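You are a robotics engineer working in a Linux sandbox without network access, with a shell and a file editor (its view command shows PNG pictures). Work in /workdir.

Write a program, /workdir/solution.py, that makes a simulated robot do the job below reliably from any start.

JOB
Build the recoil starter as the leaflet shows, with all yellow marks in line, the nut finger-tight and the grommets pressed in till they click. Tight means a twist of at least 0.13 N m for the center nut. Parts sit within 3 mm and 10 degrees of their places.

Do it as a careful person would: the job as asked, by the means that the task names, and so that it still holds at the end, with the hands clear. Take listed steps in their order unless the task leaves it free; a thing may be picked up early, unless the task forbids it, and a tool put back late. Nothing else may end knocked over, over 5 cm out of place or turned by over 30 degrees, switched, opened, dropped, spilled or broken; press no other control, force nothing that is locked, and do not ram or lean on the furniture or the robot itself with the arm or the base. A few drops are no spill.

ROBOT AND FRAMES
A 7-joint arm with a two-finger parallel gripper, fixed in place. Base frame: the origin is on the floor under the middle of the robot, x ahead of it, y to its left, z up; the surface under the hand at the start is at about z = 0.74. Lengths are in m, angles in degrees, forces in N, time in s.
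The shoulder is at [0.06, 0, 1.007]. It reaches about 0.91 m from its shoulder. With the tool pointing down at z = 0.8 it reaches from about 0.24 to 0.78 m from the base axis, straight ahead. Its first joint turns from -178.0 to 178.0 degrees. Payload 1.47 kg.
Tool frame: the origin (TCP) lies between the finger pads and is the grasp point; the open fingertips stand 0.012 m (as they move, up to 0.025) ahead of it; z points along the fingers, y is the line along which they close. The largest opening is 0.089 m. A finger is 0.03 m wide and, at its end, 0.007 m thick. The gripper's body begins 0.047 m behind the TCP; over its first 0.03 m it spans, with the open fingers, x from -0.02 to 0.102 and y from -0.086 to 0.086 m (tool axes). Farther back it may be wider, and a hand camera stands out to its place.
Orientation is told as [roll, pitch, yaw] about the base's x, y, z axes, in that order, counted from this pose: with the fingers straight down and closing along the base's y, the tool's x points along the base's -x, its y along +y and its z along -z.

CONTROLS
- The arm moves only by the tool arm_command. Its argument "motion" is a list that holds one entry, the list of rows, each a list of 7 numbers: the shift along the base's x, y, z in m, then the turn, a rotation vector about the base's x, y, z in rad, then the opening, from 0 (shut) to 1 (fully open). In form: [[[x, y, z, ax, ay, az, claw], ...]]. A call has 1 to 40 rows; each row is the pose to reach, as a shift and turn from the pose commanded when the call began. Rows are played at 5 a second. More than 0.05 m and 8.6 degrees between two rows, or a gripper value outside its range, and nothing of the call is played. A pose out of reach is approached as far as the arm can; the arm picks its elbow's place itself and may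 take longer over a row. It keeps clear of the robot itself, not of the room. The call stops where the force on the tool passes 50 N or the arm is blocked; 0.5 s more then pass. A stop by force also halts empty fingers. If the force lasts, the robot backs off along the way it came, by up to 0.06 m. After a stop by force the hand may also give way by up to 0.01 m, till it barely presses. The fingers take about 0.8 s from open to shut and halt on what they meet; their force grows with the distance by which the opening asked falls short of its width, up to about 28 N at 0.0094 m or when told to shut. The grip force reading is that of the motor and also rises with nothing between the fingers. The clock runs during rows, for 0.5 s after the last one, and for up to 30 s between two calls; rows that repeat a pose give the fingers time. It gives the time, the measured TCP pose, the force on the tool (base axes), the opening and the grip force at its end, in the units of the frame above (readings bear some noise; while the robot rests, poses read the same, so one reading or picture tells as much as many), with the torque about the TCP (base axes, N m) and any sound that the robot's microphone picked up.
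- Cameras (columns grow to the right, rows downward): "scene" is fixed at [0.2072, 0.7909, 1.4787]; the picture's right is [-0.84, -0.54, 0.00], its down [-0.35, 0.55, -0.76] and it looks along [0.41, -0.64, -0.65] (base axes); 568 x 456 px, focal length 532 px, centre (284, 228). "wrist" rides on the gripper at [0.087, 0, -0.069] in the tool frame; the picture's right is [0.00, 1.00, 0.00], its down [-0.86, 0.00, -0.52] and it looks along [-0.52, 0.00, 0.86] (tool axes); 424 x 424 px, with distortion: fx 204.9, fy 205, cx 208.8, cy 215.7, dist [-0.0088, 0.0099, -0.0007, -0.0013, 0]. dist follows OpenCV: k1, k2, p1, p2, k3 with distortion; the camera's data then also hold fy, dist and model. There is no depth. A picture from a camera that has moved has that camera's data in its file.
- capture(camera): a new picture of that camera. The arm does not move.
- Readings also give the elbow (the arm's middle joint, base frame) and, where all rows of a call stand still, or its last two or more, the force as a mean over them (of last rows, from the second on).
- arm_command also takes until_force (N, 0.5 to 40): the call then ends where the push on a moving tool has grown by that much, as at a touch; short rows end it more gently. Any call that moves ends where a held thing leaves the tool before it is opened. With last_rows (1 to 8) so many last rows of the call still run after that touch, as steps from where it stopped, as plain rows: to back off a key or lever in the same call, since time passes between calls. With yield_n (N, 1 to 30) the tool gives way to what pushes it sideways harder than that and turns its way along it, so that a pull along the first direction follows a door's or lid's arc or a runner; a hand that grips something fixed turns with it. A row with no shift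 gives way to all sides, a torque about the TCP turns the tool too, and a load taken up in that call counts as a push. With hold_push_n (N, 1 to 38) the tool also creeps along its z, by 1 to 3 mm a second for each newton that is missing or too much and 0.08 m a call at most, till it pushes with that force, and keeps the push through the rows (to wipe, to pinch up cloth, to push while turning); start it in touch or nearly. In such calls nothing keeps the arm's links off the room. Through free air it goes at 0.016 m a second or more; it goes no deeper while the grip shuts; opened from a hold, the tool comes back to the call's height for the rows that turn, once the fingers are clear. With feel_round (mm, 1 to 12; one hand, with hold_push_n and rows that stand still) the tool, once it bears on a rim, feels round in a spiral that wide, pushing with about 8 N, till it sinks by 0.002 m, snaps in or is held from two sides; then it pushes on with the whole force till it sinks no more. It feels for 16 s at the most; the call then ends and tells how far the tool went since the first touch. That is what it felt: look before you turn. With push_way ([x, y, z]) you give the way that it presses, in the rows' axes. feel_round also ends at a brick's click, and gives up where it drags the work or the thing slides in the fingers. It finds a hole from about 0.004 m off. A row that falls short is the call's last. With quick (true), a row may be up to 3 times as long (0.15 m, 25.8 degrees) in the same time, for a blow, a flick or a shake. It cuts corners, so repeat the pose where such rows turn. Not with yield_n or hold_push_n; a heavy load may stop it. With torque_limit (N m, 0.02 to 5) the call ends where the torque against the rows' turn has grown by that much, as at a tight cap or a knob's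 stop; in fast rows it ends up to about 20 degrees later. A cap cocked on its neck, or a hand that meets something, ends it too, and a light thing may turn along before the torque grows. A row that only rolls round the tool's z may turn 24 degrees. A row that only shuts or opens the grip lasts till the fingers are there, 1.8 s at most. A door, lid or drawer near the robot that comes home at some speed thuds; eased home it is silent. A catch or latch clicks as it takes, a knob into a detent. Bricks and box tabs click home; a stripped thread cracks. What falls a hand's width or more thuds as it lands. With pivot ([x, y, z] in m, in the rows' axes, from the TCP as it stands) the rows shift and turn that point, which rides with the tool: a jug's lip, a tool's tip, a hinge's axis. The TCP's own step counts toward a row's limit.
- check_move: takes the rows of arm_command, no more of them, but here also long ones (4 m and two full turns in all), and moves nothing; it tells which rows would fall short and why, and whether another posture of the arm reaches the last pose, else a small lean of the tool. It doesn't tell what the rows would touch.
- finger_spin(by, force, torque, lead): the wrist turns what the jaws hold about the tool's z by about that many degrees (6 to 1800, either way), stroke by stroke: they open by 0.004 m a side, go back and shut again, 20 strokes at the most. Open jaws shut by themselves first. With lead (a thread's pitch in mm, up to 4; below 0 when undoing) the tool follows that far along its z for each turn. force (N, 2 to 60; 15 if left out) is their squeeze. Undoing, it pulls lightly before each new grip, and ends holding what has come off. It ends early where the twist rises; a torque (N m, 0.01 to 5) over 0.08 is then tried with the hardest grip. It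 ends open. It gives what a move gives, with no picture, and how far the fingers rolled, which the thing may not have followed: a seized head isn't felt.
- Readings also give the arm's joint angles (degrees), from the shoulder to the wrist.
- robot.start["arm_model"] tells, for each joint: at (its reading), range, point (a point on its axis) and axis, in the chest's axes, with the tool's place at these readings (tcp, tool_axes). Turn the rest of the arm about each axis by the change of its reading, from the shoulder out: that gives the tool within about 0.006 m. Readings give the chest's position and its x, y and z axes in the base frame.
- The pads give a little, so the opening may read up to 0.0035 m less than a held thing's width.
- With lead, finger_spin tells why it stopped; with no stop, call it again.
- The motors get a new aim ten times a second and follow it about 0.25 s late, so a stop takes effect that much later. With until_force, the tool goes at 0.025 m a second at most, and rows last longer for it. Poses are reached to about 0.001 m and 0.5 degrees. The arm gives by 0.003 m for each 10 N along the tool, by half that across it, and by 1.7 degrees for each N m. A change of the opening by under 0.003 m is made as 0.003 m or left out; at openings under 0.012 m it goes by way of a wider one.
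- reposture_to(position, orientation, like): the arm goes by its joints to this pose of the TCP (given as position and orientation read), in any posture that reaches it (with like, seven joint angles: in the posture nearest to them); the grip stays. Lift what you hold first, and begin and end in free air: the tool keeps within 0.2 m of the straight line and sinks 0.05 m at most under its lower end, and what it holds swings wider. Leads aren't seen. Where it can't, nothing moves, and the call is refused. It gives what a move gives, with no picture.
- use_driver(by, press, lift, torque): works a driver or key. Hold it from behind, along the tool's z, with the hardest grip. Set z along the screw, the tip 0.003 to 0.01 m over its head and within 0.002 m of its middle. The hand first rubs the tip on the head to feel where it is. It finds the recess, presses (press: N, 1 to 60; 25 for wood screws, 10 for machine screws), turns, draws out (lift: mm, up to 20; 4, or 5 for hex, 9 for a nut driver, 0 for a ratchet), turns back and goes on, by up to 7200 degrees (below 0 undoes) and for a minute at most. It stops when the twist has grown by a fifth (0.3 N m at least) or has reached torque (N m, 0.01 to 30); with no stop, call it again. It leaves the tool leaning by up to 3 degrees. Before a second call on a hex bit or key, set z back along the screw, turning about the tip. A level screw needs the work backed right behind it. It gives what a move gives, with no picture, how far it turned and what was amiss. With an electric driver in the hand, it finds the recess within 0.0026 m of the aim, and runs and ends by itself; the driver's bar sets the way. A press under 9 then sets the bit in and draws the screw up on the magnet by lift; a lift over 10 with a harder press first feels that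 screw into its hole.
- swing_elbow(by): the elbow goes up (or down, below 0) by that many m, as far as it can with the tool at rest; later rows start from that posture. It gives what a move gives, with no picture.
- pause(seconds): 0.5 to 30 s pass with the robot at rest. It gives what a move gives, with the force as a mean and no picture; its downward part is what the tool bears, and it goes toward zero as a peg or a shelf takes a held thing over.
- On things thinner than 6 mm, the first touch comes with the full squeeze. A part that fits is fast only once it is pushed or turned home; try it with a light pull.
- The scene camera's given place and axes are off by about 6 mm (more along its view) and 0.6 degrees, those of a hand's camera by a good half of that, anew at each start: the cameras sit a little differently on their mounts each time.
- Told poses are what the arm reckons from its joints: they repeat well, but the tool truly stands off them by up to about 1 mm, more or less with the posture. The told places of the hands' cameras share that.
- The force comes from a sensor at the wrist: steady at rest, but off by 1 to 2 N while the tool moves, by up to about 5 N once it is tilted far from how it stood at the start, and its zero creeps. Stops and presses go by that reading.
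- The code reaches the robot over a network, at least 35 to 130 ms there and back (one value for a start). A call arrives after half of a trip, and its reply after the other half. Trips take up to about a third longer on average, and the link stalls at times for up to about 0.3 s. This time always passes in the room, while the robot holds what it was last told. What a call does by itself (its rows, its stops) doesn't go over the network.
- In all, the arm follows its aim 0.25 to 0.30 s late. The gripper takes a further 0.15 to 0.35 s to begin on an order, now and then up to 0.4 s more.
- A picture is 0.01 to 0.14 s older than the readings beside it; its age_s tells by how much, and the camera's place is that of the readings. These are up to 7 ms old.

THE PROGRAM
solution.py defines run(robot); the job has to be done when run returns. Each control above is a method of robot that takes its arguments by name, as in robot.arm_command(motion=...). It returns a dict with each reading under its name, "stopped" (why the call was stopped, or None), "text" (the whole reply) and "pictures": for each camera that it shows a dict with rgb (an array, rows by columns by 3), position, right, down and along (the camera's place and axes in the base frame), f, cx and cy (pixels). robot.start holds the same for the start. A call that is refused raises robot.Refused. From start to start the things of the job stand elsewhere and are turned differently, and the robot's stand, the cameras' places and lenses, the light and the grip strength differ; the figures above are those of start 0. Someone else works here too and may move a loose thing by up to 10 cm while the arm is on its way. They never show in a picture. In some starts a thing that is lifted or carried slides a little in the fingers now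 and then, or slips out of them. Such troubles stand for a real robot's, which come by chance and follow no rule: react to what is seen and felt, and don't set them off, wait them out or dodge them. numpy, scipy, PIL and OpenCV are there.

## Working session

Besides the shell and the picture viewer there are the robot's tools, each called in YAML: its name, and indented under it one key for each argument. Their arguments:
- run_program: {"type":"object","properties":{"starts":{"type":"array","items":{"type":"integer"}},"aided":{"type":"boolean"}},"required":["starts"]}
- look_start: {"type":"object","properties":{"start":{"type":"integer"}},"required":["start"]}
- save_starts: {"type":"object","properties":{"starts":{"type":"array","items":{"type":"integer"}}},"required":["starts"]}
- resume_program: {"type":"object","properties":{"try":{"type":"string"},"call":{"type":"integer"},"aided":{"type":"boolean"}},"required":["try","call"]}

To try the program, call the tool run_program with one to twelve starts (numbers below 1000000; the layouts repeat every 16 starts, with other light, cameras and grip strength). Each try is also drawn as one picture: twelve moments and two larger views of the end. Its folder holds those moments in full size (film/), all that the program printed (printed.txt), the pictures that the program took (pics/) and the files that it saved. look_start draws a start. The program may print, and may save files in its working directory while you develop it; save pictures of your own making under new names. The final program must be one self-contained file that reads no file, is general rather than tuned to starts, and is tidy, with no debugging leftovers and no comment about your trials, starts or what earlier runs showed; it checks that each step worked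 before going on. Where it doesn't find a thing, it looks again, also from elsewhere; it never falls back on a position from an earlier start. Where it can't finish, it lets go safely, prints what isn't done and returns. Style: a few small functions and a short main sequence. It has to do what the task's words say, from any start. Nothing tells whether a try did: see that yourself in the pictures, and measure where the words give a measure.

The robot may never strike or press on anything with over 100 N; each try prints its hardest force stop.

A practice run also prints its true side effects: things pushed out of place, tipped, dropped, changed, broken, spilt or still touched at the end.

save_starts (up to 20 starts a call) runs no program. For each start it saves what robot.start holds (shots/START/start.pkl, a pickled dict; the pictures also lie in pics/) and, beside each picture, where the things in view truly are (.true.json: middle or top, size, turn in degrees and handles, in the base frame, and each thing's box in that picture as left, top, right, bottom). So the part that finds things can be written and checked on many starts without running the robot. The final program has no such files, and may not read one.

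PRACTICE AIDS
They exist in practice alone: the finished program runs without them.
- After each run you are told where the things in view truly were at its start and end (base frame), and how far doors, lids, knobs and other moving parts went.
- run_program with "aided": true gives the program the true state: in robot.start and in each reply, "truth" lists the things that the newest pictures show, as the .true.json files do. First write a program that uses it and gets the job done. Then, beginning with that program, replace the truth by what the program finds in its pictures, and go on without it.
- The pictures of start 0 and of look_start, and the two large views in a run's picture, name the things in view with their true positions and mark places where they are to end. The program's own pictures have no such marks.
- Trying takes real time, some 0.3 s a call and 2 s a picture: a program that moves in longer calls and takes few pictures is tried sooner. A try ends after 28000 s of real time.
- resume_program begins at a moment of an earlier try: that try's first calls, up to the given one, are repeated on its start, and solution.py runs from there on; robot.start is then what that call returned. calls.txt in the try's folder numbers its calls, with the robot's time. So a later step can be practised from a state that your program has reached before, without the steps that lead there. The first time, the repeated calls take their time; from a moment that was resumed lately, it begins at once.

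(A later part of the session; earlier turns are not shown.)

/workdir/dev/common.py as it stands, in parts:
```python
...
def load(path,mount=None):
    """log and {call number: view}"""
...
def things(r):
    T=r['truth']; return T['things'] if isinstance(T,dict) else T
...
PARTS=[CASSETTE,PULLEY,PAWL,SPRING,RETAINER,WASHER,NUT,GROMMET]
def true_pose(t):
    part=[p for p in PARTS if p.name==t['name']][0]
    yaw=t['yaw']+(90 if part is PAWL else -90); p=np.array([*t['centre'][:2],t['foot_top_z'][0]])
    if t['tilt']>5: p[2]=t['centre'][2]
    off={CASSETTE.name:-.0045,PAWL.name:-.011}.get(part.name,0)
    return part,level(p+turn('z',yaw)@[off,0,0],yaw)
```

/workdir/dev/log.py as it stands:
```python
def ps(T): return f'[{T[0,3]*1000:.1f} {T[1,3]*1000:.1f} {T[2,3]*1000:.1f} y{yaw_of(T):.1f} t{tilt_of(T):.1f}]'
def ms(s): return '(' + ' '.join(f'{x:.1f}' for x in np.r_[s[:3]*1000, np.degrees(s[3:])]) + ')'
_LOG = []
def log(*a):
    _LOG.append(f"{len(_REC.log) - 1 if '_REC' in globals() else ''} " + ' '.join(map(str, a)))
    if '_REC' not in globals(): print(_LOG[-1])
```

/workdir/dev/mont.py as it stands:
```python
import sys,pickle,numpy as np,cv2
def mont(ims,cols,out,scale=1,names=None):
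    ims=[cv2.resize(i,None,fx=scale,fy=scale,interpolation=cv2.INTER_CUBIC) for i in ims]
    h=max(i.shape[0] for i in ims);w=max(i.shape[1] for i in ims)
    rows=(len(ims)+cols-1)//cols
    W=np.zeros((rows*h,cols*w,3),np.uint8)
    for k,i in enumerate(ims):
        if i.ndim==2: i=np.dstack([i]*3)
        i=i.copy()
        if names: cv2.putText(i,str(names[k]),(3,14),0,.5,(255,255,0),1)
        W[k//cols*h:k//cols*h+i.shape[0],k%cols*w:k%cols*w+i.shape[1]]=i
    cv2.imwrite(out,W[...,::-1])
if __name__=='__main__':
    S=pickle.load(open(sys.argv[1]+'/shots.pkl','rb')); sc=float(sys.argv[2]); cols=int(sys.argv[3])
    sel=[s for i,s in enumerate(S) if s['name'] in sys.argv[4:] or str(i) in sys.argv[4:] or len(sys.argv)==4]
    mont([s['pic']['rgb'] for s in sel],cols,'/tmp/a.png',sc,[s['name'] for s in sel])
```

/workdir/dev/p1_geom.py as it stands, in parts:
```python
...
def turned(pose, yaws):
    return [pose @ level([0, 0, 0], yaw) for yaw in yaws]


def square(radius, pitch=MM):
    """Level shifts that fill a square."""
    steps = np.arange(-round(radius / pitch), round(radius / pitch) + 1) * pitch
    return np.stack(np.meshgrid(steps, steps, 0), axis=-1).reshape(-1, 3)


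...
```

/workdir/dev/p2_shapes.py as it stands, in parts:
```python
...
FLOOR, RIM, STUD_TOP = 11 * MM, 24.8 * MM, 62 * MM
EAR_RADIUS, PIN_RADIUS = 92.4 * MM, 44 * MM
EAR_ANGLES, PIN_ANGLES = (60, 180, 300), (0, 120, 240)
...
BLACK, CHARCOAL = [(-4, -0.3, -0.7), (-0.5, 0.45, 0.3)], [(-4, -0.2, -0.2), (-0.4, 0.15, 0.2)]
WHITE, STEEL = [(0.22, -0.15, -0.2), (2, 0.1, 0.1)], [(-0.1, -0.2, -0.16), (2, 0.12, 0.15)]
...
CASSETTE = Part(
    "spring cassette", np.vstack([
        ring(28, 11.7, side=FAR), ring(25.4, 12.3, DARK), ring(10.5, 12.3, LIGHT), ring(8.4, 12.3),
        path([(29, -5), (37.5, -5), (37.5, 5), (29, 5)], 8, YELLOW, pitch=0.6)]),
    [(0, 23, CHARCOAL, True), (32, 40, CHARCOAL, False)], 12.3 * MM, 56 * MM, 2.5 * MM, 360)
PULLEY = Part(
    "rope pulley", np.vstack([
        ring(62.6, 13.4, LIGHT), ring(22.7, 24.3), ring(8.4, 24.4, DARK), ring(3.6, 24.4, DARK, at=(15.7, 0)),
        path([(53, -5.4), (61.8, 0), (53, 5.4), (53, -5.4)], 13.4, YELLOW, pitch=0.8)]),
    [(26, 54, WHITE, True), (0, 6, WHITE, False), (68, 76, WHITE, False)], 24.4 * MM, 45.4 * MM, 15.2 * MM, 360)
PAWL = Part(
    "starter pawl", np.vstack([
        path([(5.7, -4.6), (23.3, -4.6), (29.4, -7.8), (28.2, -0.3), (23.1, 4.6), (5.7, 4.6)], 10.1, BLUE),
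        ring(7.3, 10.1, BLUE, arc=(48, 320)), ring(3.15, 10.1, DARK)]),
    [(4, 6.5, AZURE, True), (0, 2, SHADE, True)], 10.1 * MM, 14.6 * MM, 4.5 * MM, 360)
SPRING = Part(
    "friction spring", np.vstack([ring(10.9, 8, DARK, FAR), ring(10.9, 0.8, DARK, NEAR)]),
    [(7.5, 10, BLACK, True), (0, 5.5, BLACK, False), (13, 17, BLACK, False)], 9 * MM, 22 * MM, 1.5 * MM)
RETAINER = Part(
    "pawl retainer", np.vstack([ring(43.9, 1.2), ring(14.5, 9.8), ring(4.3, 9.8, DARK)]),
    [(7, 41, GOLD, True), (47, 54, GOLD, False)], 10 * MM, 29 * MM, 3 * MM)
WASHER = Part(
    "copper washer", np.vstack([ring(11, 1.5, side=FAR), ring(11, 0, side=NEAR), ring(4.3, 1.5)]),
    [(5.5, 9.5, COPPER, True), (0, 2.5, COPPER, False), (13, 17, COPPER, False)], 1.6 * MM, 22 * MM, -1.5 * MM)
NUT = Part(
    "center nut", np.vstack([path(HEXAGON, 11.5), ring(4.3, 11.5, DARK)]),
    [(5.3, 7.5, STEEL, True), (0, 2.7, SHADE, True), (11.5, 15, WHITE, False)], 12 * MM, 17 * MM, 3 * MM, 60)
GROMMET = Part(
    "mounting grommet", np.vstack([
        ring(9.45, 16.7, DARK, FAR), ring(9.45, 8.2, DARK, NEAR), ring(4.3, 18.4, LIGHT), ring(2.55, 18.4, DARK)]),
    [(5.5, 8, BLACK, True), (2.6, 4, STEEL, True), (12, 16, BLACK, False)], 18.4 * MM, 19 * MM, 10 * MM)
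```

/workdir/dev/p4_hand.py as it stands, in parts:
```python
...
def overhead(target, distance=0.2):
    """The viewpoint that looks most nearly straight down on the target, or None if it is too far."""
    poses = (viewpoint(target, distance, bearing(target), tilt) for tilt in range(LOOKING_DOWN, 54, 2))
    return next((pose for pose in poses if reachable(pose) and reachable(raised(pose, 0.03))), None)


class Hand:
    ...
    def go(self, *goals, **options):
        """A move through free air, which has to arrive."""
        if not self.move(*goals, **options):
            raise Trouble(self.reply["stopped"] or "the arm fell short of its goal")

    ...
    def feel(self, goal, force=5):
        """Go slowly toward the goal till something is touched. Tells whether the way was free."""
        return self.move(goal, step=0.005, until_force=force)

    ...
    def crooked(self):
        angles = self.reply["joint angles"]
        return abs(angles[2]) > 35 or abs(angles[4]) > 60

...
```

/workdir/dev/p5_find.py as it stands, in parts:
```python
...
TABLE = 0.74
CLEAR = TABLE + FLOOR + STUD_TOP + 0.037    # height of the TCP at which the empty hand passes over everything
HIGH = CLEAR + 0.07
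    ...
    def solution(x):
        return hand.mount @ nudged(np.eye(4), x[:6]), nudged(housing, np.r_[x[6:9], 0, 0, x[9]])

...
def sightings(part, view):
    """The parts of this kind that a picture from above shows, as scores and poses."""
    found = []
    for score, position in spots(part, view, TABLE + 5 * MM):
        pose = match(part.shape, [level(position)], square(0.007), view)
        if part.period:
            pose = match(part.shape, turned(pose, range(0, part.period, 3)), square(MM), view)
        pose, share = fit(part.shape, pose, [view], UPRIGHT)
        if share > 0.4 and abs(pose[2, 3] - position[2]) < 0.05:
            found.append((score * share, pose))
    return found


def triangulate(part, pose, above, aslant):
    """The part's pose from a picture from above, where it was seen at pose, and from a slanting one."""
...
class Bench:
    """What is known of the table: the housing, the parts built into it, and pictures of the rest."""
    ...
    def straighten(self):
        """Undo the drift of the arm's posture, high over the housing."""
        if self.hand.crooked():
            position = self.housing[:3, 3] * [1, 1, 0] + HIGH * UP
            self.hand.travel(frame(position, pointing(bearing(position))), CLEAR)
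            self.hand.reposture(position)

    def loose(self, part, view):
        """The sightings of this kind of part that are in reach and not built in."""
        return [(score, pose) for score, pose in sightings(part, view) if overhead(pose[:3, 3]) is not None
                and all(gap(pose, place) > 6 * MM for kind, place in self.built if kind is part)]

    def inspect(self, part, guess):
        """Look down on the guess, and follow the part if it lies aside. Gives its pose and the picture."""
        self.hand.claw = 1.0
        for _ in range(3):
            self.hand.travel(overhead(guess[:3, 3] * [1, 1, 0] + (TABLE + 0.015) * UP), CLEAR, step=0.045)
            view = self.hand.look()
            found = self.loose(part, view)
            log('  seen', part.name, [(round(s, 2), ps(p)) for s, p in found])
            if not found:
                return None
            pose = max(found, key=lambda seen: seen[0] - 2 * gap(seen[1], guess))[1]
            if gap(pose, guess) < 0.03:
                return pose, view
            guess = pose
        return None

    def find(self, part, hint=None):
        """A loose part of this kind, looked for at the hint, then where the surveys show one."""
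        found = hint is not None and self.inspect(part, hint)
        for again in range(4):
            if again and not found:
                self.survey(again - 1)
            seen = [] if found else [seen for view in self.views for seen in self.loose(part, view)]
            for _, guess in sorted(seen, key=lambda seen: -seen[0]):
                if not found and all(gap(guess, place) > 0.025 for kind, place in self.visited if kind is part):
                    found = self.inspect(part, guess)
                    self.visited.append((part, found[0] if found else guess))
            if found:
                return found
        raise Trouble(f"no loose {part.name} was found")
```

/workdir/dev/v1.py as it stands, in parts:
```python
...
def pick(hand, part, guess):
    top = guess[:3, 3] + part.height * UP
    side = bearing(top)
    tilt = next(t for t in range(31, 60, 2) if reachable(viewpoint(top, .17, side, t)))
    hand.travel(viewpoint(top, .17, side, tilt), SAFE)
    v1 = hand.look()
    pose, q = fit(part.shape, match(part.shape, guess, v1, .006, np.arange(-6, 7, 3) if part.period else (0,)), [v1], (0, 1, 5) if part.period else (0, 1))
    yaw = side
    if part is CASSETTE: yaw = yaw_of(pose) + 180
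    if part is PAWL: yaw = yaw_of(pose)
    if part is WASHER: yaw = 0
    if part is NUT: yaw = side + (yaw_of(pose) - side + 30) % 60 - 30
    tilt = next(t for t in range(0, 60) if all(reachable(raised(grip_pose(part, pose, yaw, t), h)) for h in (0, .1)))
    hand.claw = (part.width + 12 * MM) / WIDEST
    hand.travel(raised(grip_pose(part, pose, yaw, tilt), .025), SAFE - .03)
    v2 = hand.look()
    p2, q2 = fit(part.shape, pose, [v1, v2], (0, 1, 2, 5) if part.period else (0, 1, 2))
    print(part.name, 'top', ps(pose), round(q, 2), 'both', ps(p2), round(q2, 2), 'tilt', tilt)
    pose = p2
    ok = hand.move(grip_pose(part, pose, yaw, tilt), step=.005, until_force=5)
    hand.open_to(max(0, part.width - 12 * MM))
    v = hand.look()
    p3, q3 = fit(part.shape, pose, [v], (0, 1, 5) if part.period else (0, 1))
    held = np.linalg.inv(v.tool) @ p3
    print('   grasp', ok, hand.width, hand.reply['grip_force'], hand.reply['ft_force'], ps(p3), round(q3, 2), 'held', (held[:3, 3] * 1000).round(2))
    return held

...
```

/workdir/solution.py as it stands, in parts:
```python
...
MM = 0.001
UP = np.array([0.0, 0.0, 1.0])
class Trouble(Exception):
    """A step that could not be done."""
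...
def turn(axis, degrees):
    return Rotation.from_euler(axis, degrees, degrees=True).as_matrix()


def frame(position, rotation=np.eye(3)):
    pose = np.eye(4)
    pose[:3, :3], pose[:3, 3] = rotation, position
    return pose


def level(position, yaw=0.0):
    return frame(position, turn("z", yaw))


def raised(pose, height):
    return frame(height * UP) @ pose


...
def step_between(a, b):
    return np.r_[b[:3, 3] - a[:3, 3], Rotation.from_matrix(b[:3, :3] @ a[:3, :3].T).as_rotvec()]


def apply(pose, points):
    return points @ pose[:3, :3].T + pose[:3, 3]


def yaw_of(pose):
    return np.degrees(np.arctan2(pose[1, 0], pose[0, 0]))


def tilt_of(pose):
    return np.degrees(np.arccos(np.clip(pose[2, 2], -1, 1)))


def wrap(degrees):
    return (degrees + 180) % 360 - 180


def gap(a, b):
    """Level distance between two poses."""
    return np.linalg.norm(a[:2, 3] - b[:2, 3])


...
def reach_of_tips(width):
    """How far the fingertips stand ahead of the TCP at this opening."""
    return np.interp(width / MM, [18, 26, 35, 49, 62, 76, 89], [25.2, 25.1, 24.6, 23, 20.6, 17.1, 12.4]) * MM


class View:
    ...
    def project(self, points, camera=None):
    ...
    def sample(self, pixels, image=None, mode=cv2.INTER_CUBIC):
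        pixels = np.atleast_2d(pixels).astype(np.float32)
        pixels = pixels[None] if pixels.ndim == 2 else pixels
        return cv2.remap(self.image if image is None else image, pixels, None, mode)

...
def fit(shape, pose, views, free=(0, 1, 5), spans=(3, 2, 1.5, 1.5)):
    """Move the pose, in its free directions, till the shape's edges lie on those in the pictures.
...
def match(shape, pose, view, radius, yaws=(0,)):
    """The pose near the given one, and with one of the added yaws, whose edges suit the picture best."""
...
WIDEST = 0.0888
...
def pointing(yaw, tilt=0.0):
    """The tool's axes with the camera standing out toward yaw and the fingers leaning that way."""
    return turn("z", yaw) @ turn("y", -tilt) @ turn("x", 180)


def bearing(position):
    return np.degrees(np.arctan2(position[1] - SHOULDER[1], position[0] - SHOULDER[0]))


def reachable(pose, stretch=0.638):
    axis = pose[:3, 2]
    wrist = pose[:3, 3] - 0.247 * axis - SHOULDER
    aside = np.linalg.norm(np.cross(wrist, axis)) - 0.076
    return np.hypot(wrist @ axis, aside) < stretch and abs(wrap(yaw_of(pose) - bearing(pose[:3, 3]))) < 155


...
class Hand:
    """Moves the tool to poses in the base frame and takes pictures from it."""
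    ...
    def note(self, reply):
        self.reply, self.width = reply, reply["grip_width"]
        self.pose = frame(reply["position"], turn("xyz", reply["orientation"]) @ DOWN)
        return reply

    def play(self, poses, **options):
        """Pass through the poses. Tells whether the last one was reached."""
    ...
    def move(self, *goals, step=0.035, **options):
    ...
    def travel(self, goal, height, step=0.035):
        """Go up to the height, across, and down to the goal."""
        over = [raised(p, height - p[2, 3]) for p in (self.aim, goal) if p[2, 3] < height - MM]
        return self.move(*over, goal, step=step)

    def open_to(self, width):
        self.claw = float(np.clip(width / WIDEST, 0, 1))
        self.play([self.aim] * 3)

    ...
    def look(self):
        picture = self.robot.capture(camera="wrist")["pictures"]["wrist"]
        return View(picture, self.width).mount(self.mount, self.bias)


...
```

```bash
cd /workdir; python3 - <<'E'
s=open('dev/p2_shapes.py').read()
s=s.replace("""    [(7.5, 10, BLACK, True), (0, 5.5, BLACK, False), (13, 17, BLACK, False)], 9 * MM, 22 * MM, 1.5 * MM)""",
"""    [(7.5, 10, BLACK, True), (0, 5.5, BLACK, False), (2.6, 4, WHITE, False), (13, 17, BLACK, False)],
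    9 * MM, 22 * MM, 1.5 * MM)""")
open('dev/p2_shapes.py','w').write(s)
s=open('dev/p5_find.py').read()
s=s.replace("if share > 0.4 and abs(pose[2, 3] - position[2]) < 0.05:","if -0.025 < pose[2, 3] - position[2] < 0.05:")
s=s.replace('''    def loose(self, part, view):
        """The sightings of this kind of part that are in reach and not built in."""
        return [(score, pose) for score, pose in sightings(part, view) if overhead(pose[:3, 3]) is not None
                and all(''','''    def loose(self, part, view, least):
        """The sightings of this kind of part that score well enough, are in reach and are not built in."""
        return [(score, pose) for score, pose in sightings(part, view)
                if score > least and overhead(pose[:3, 3]) is not None
                and all(''')
s=s.replace("found = self.loose(part, view)","found = self.loose(part, view, 0.3)").replace("in self.loose(part, view)]","in self.loose(part, view, 0.15)]")
open('dev/p5_find.py','w').write(s)
E
cat > dev/p6_steps.py <<'E'
# ---------------------------------------------------------------- taking a part

PLAY = 5 * MM       # room between each open finger and the part
HOVER = 0.03


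@dataclass
class Seat:
    pose: np.ndarray
    entry: float                # height over the seat at which the part meets its post, pin or hole
    slack: float = 2.5 * MM     # height over the seat from which it may be let go


def grip_pose(part, pose, yaw, tilt):
    """Where the tool holds the part. The fingers keep to the free, low side of a part that leans."""
    axes = pointing(yaw, tilt)
    lead = min(1, tilt / 12) * 11 * MM * np.cos(np.radians(tilt))
    tips = pose[:3, 3] + turn("z", yaw) @ [lead, 0, part.tips + 15 * MM * np.sin(np.radians(tilt))]
    if tilt_of(pose) > 8:
        tips += 8 * MM * np.r_[pose[:2, 2], 0] / np.linalg.norm(pose[:2, 2])
    tips[2] = max(tips[2], TABLE + 0.5 * MM)
    return frame(tips - reach_of_tips(part.width) * axes[:, 2], axes)


def clutter(part, pose, view, yaws):
    """For each yaw of the tool, how much the picture shows where the fingers would go."""
    grey = cv2.GaussianBlur(np.log(view.image.mean(axis=2) + 8), (0, 0), 0.8)
    edges = np.hypot(cv2.Sobel(grey, -1, 1, 0), cv2.Sobel(grey, -1, 0, 1)) / 8
    points = np.array([(x * MM, side * (part.width / 2 + y * MM), part.tips)
                       for x in range(-15, 16) for y in range(3, 14) for side in (1, -1)])
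    return [np.sqrt(np.mean(view.sample(view.project(apply(level(pose[:3, 3], yaw), points)), edges) ** 2))
            for yaw in yaws]


def seated_tool(part, held, seat):
    """The tool's pose that puts the held part in its seat, or None if the arm can't do that."""
    side = bearing(seat.pose[:3, 3])
    tools = [pose @ np.linalg.inv(held) for pose in turned(seat.pose, [0] if part.period == 360 else range(0, 360, 5))]
    tools = [tool for tool in tools if reachable(tool) and reachable(raised(tool, 0.07))]
    return min(tools, key=lambda tool: abs(wrap(yaw_of(tool) - side)), default=None)


def plan_grip(part, pose, view, seat, failed):
    """The yaw and tilt of the best grip that reaches both the part and its seat."""
    side = bearing(pose[:3, 3])
    if tilt_of(pose) > 8:
        yaws = np.degrees(np.arctan2(pose[1, 2], pose[0, 2])) + np.array([0, 180])
    elif part in (PAWL, NUT):
        yaws = yaw_of(pose) + np.arange(0, 360, 180 if part is PAWL else 60)
    elif part is CASSETTE:
        yaws = yaw_of(pose) + np.array([180, 0])
    else:
        yaws = side + np.arange(-90, 91, 10)
    plans = []
    for yaw, mess in zip(yaws, clutter(part, pose, view, yaws)):
        for tilt in range(46):
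            tool = grip_pose(part, pose, yaw, tilt)
            if reachable(tool) and reachable(raised(tool, 0.1)):
                if seated_tool(part, np.linalg.inv(tool) @ pose, seat) is not None:
                    repeats = sum(np.cos(np.radians(yaw - other)) ** 4 for other in failed)
                    plans.append((mess + 0.002 * tilt + 0.00004 * abs(wrap(yaw - side)) + 0.05 * repeats, yaw, tilt))
                break
    if not plans:
        raise Trouble(f"the {part.name} can't be gripped as it lies")
    return min(plans)[1:]


def holds(hand, part):
    return -3 * MM < hand.width - part.width < 2 * MM


def pick(hand, part, pose, above, seat, failed):
    """Grip the part that was seen from above at pose. Gives its pose in the tool's frame."""
    yaw, tilt = plan_grip(part, pose, above, seat, failed)
    hand.claw = (part.width + 2 * PLAY) / WIDEST
    hand.travel(raised(grip_pose(part, raised(pose, max(0, TABLE - pose[2, 3])), yaw, tilt), HOVER), CLEAR - 0.02)
    pose = triangulate(part, pose, above, hand.look())
    yaw, tilt = plan_grip(part, pose, above, seat, failed)
    grip = grip_pose(part, pose, yaw, tilt)
    hand.go(raised(grip, HOVER - 5 * MM), step=0.01)
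    failed.append(yaw)
    if not hand.feel(grip) and hand.pose[2, 3] - grip[2, 3] > 2.5 * MM:
        raise Trouble(f"something is in the way of the fingers at the {part.name}")
    hand.open_to(part.width - 12 * MM)
    view = hand.look()
    before = pose
    pose, share = fit(part.shape, match(part.shape, [pose], square(0.003, 0.5 * MM), view), [view], FLAT)
    log('  grip', f'yaw {yaw:.0f} tilt {tilt} w {hand.width}', ms(step_between(grip, hand.pose)), 'moved', ms(step_between(before, pose)), round(share, 2))
    if not holds(hand, part) or share < 0.3:
        raise Trouble(f"the {part.name} was missed")
    failed.pop()
    return np.linalg.inv(view.tool) @ pose


# ---------------------------------------------------------------- fitting a part

def regard(hand, part, held):
    """The part's pose in the tool's frame, measured anew in case it has slid in the fingers."""
    view = hand.look()
    pose = view.tool @ held
    steady, share = fit(part.shape, pose, [view], FLAT)
    shifts = np.concatenate([square(MM) + dz * MM * UP for dz in range(-10, 4)])
    guess = match(part.shape, turned(pose, range(-8, 9, 2) if part.period else [0]), shifts, view)
    slid, better = fit(part.shape, guess, [view], UPRIGHT)
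    free, best = fit(part.shape, slid, [view], ANY_WAY)
    log('  hand', hand.width, ms(step_between(pose, steady)), round(share, 2), ms(step_between(pose, slid)), round(better, 2), ms(step_between(pose, free)), round(best, 2))
    if not holds(hand, part) or max(share, better) < 0.3:
        raise Trouble(f"the {part.name} does not sit right in the fingers")
    moved = better > share + 0.15 or gap(steady, pose) > 0.8 * MM
    return np.linalg.inv(view.tool) @ (slid if moved else steady)


def height_over(hand, held, seat):
    return (hand.pose @ held)[2, 3] - seat.pose[2, 3]


def carry(hand, part, held, seat):
    """Lift the part and bring it over its seat."""
    hand.go(raised(hand.aim, 0.015), step=0.005)
    tool = seated_tool(part, held, seat)
    if tool is None:
        raise Trouble(f"the {part.name} can't be brought to its seat as it is held")
    hand.travel(raised(tool, seat.entry + 0.012), tool[2, 3] - seat.pose[2, 3] + CLEAR - 0.022, step=0.025)


def lower(hand, part, held, seat):
    """Let the part down into its seat, feeling for it where it catches. Gives its pose in the tool's frame."""
    for twist in (0, 0, 3, -3):
        held = regard(hand, part, held)
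        yaw = yaw_of(seat.pose) + twist if part.period == 360 else yaw_of(hand.pose @ held)
        tool = level(seat.pose[:3, 3], yaw) @ np.linalg.inv(held)
        hand.go(raised(tool, seat.entry + 4 * MM), step=0.01)
        hand.feel(raised(tool, -3 * MM))
        log('  down', ms(step_between(tool, hand.pose)), hand.width, hand.reply['ft_force'], hand.reply.get('heard'))
        if part is GROMMET or height_over(hand, held, seat) > max(seat.slack, seat.entry - 3.5 * MM):
            hand.play([hand.aim] * 5, hold_push_n=25 if part is GROMMET else 8, feel_round=4, push_way=[0, 0, -1])
            log('  felt', ms(step_between(tool, hand.pose)), hand.width, hand.reply.get('heard'), hand.reply['stopped'][17:60] if hand.reply['stopped'] else None)
        if not holds(hand, part):
            raise Trouble(f"the {part.name} left the fingers")
        if height_over(hand, held, seat) < seat.slack and (part is not GROMMET or hand.reply.get("heard")):
            return held
        hand.go(raised(hand.aim, seat.entry + 8 * MM - height_over(hand, held, seat)), step=0.005)
    raise Trouble(f"the {part.name} does not go into its seat")


def tighten(hand, held, seat):
    """Spin the nut down till it is tight."""
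    for _ in range(7):
        reply = hand.note(hand.robot.finger_spin(by=1800, force=15, torque=0.2, lead=1.25))
        log('  spin', round(1000 * height_over(hand, held, seat), 1), reply.get('fingers rolled'), reply['stopped'], reply.get('heard'))
        if reply["stopped"]:
            break
    if "torque asked" not in str(reply["stopped"]) or height_over(hand, held, seat) > 2.5 * MM:
        raise Trouble("the center nut did not come tight")


def release(hand, part):
    hand.open_to(part.width + 2 * PLAY - 2 * MM)
    hand.go(raised(hand.aim, HOVER), step=0.01)


def check(hand, bench, part, seat):
    """Make sure from two sides that the part sits in its seat. Gives its pose."""
    aslant = hand.look()
    hand.claw = 1.0
    hand.travel(raised(overhead(seat.pose[:3, 3] * [1, 1, 0] + (TABLE + 0.025) * UP), 0.01), CLEAR)
    above = hand.look()
    pose = match(part.shape, turned(seat.pose, range(0, 60, 4) if part is NUT else [0]), square(0.002), above)
    pose, share = fit(part.shape, pose, [above, aslant], UPRIGHT)
    error = step_between(seat.pose, pose)
    log('  check', ms(error), round(share, 2))
    if share < 0.4 or np.linalg.norm(error[:3]) > 3 * MM or (part.period == 360 and abs(error[5]) > np.radians(7)):
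        raise Trouble(f"the {part.name} is not in its seat")
    bench.built.append((part, pose))
    return pose


def let_go(hand, part, source):
    """Open the hand; a part that is still held is first set down where it was taken."""
    hand.open_to(hand.claw * WIDEST)
    if source is not None and holds(hand, part):
        hand.travel(raised(source, 0.015), max(source[2, 3] + 0.09, CLEAR), step=0.025)
        hand.feel(source)
    if hand.claw < 1:
        release(hand, part)


def install(hand, bench, part, seat):
    """Find a part and build it in, starting afresh after each mishap. Gives its pose."""
    hint, failed = None, []
    for _ in range(6):
        log('==', part.name, hand.reply['time_s'], np.round(hand.reply['joint angles']).astype(int).tolist())
        source = None
        try:
            bench.straighten()
            hint, above = bench.find(part, hint)
            held = pick(hand, part, hint, above, seat, failed)
            source = hand.aim
            carry(hand, part, held, seat)
            held = lower(hand, part, held, seat)
            source = None
            if part is NUT:
                tighten(hand, held, seat)
            release(hand, part)
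            return check(hand, bench, part, seat)
        except Trouble as trouble:
            log('!!', trouble, ps(hand.pose), hand.width, hand.reply.get('heard'))
            print(f"{part.name}: {trouble}")
            let_go(hand, part, source)
    raise Trouble(f"the {part.name} could not be fitted")


# ---------------------------------------------------------------- the job

def build(hand):
    bench = Bench(hand)

    def on_post(height, slack=2.5 * MM):
        return Seat(raised(bench.housing, height), STUD_TOP - height, slack)

    install(hand, bench, CASSETTE, on_post(0))
    pulley = install(hand, bench, PULLEY, on_post(12.3 * MM))
    for pin in turned(raised(pulley, 13 * MM), PIN_ANGLES):
        install(hand, bench, PAWL, Seat(pin @ level([PIN_RADIUS, 0, 0], 90), 9 * MM))
    install(hand, bench, SPRING, on_post(36.5 * MM))
    install(hand, bench, RETAINER, on_post(39.3 * MM))
    install(hand, bench, WASHER, on_post(49.2 * MM, 8 * MM))
    install(hand, bench, NUT, on_post(51 * MM, 9 * MM))
    for ear in turned(raised(bench.housing, RIM - 7.5 * MM), EAR_ANGLES):
        install(hand, bench, GROMMET, Seat(ear @ level([EAR_RADIUS, 0, 0]), 8 * MM))


def run(robot):
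    hand = Hand(robot)
    try:
        build(hand)
        print("The recoil starter is built.")
    except (Trouble, robot.Refused) as trouble:
        print(f"Not done: {trouble}.")
    hand.move(raised(hand.aim, max(0, HIGH - hand.aim[2, 3])))
E
cat > dev/rec.py <<'E'


import pickle as _pickle, traceback as _tb
class _Rec:
    def __init__(s, robot):
        s._r = robot; s.start = robot.start; s.Refused = robot.Refused; s.log = [('start', {}, dict(robot.start))]
    def __getattr__(s, name):
        def call(**kw):
            rep = getattr(s._r, name)(**kw); keep = dict(rep)
            if name == 'capture':
                keep['pictures'] = {c: {**{k: v for k, v in p.items() if k != 'rgb'}, 'png': cv2.imencode('.png', p['rgb'])[1]} for c, p in rep['pictures'].items()}
            else: keep.pop('pictures', None)
            s.log.append((name, kw, keep)); return rep
        return call
_run = run
_init = Hand.__init__
def _hinit(s, robot):
    _init(s, robot); globals()['_HAND'] = s
Hand.__init__ = _hinit
def run(robot):
    r = _Rec(robot); globals()['_REC'] = r
    try: _run(r)
    except Exception: log('CRASH', _tb.format_exc()); raise
    finally:
        r.log[0][1]['mount'] = _HAND.mount
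        _pickle.dump(r.log, open('log.pkl', 'wb')); open('notes.txt', 'w').write('\n'.join(_LOG) + '\n')
E
cat > dev/mk.sh <<'E'
cd /workdir; cat dev/p[0-9]_*.py dev/log.py $1 dev/rec.py > solution.py; python3 -c "import solution"; wc -l solution.py
E
sh dev/mk.sh
cat > /tmp/t10.py <<'E'
exec(open('/workdir/dev/common.py').read())
H=level([.64,.2,.751],180)
for s in (21,31,25):
    L,V=load(f'runs/007_start{s}'); V=list(V.values())
    print(s,[[(round(a,2),ps(b)) for a,b in sightings(SPRING,V[k])] for k in (1,2,6)])
L,V=load('runs/007_start31'); V=list(V.values())
p=max(sightings(WASHER,V[8]),key=lambda f:f[0])[1]; print(ps(p))
p=triangulate(WASHER,p,V[8],V[9]); print(ps(p),p[:3,2])
seat=Seat(raised(H,.049),.013)
import time
for s in range(16):
    T=[true_pose(t) for t in things({'truth':__import__('json').load(open(glob.glob(f'shots/{s}/pics/*scene*.true.json')[0]))}) if t['name'] in [p.name for p in PARTS]]
    out=[]; t0=time.time(); k=0
    for part,P in T:
        st=seat
        if part is PAWL: st=Seat(turned(raised(H,.025),PIN_ANGLES)[k]@level([PIN_RADIUS,0,0],90),.009); k+=1
        y,t=plan_grip(part,P,V[0],st,[]); out.append((part.name[-6:],round(wrap(y)),t,overhead(P[:3,3]*[1,1,0]+.755*UP) is not None))
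    print(s,[o for o in out if o[2]>1 or not o[3]],round(time.time()-t0,1))
E
python3 /tmp/t10.py
```

```text
914 solution.py
21 [[(0.14, '[686.4 144.3 744.7 y0.0 t0.0]')], [(0.37, '[535.7 -106.8 721.8 y0.1 t0.0]')], [(0.9, '[559.4 509.1 726.2 y0.1 t0.0]')]]
31 [[(0.1, '[691.0 151.5 743.7 y0.0 t0.0]'), (0.39, '[528.5 -105.7 720.6 y0.1 t0.0]')], [(0.39, '[535.6 -54.4 737.1 y0.0 t0.0]'), (0.36, '[535.8 -108.1 742.9 y0.0 t0.0]')], [(0.77, '[560.0 503.0 743.5 y0.0 t0.0]')]]
25 [[(0.13, '[686.2 153.7 741.5 y0.0 t0.0]')], [(0.37, '[530.4 -108.7 736.2 y0.0 t0.0]'), (0.36, '[530.4 -54.3 731.4 y0.0 t0.0]')], []]
[559.2 457.2 746.3 y-0.0 t0.0]
   tri [559.2 456.7 749.8 y0.0 t0.0] 0.88 lean [559.3 456.8 751.6 y0.3 t29.2] 0.99
[559.3 456.8 751.6 y0.3 t29.2] [-0.01496099  0.48718197  0.87317232]
0 [('pulley', 15, 26, True), ('tainer', -8, 17, True)] 0.8
1 [('pulley', 16, 15, True), ('tainer', -10, 3, True)] 0.8
2 [('pulley', 6, 17, True)] 0.8
3 [('pulley', 54, 21, True), ('tainer', -8, 4, True)] 0.8
4 [('pulley', 3, 14, True)] 0.9
5 [('pulley', 75, 21, True), ('tainer', -11, 5, True)] 0.8
6 [('ssette', -33, 2, True), ('pulley', 33, 15, True), ('tainer', -17, 11, True)] 0.8
7 [('pulley', -7, 17, True), ('tainer', -9, 8, True)] 1.2
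8 [('pulley', -15, 21, True), ('tainer', 15, 5, True)] 1.1
9 [('pulley', 33, 24, True), ('tainer', -10, 10, True)] 0.8
10 [('pulley', 20, 34, True)] 0.9
11 [('pulley', -6, 14, True)] 1.1
12 [('pulley', 60, 33, True)] 0.8
13 [('pulley', 54, 20, True)] 0.8
14 [('pulley', 82, 24, True)] 0.8
15 [('pulley', 23, 15, True)] 0.8
```

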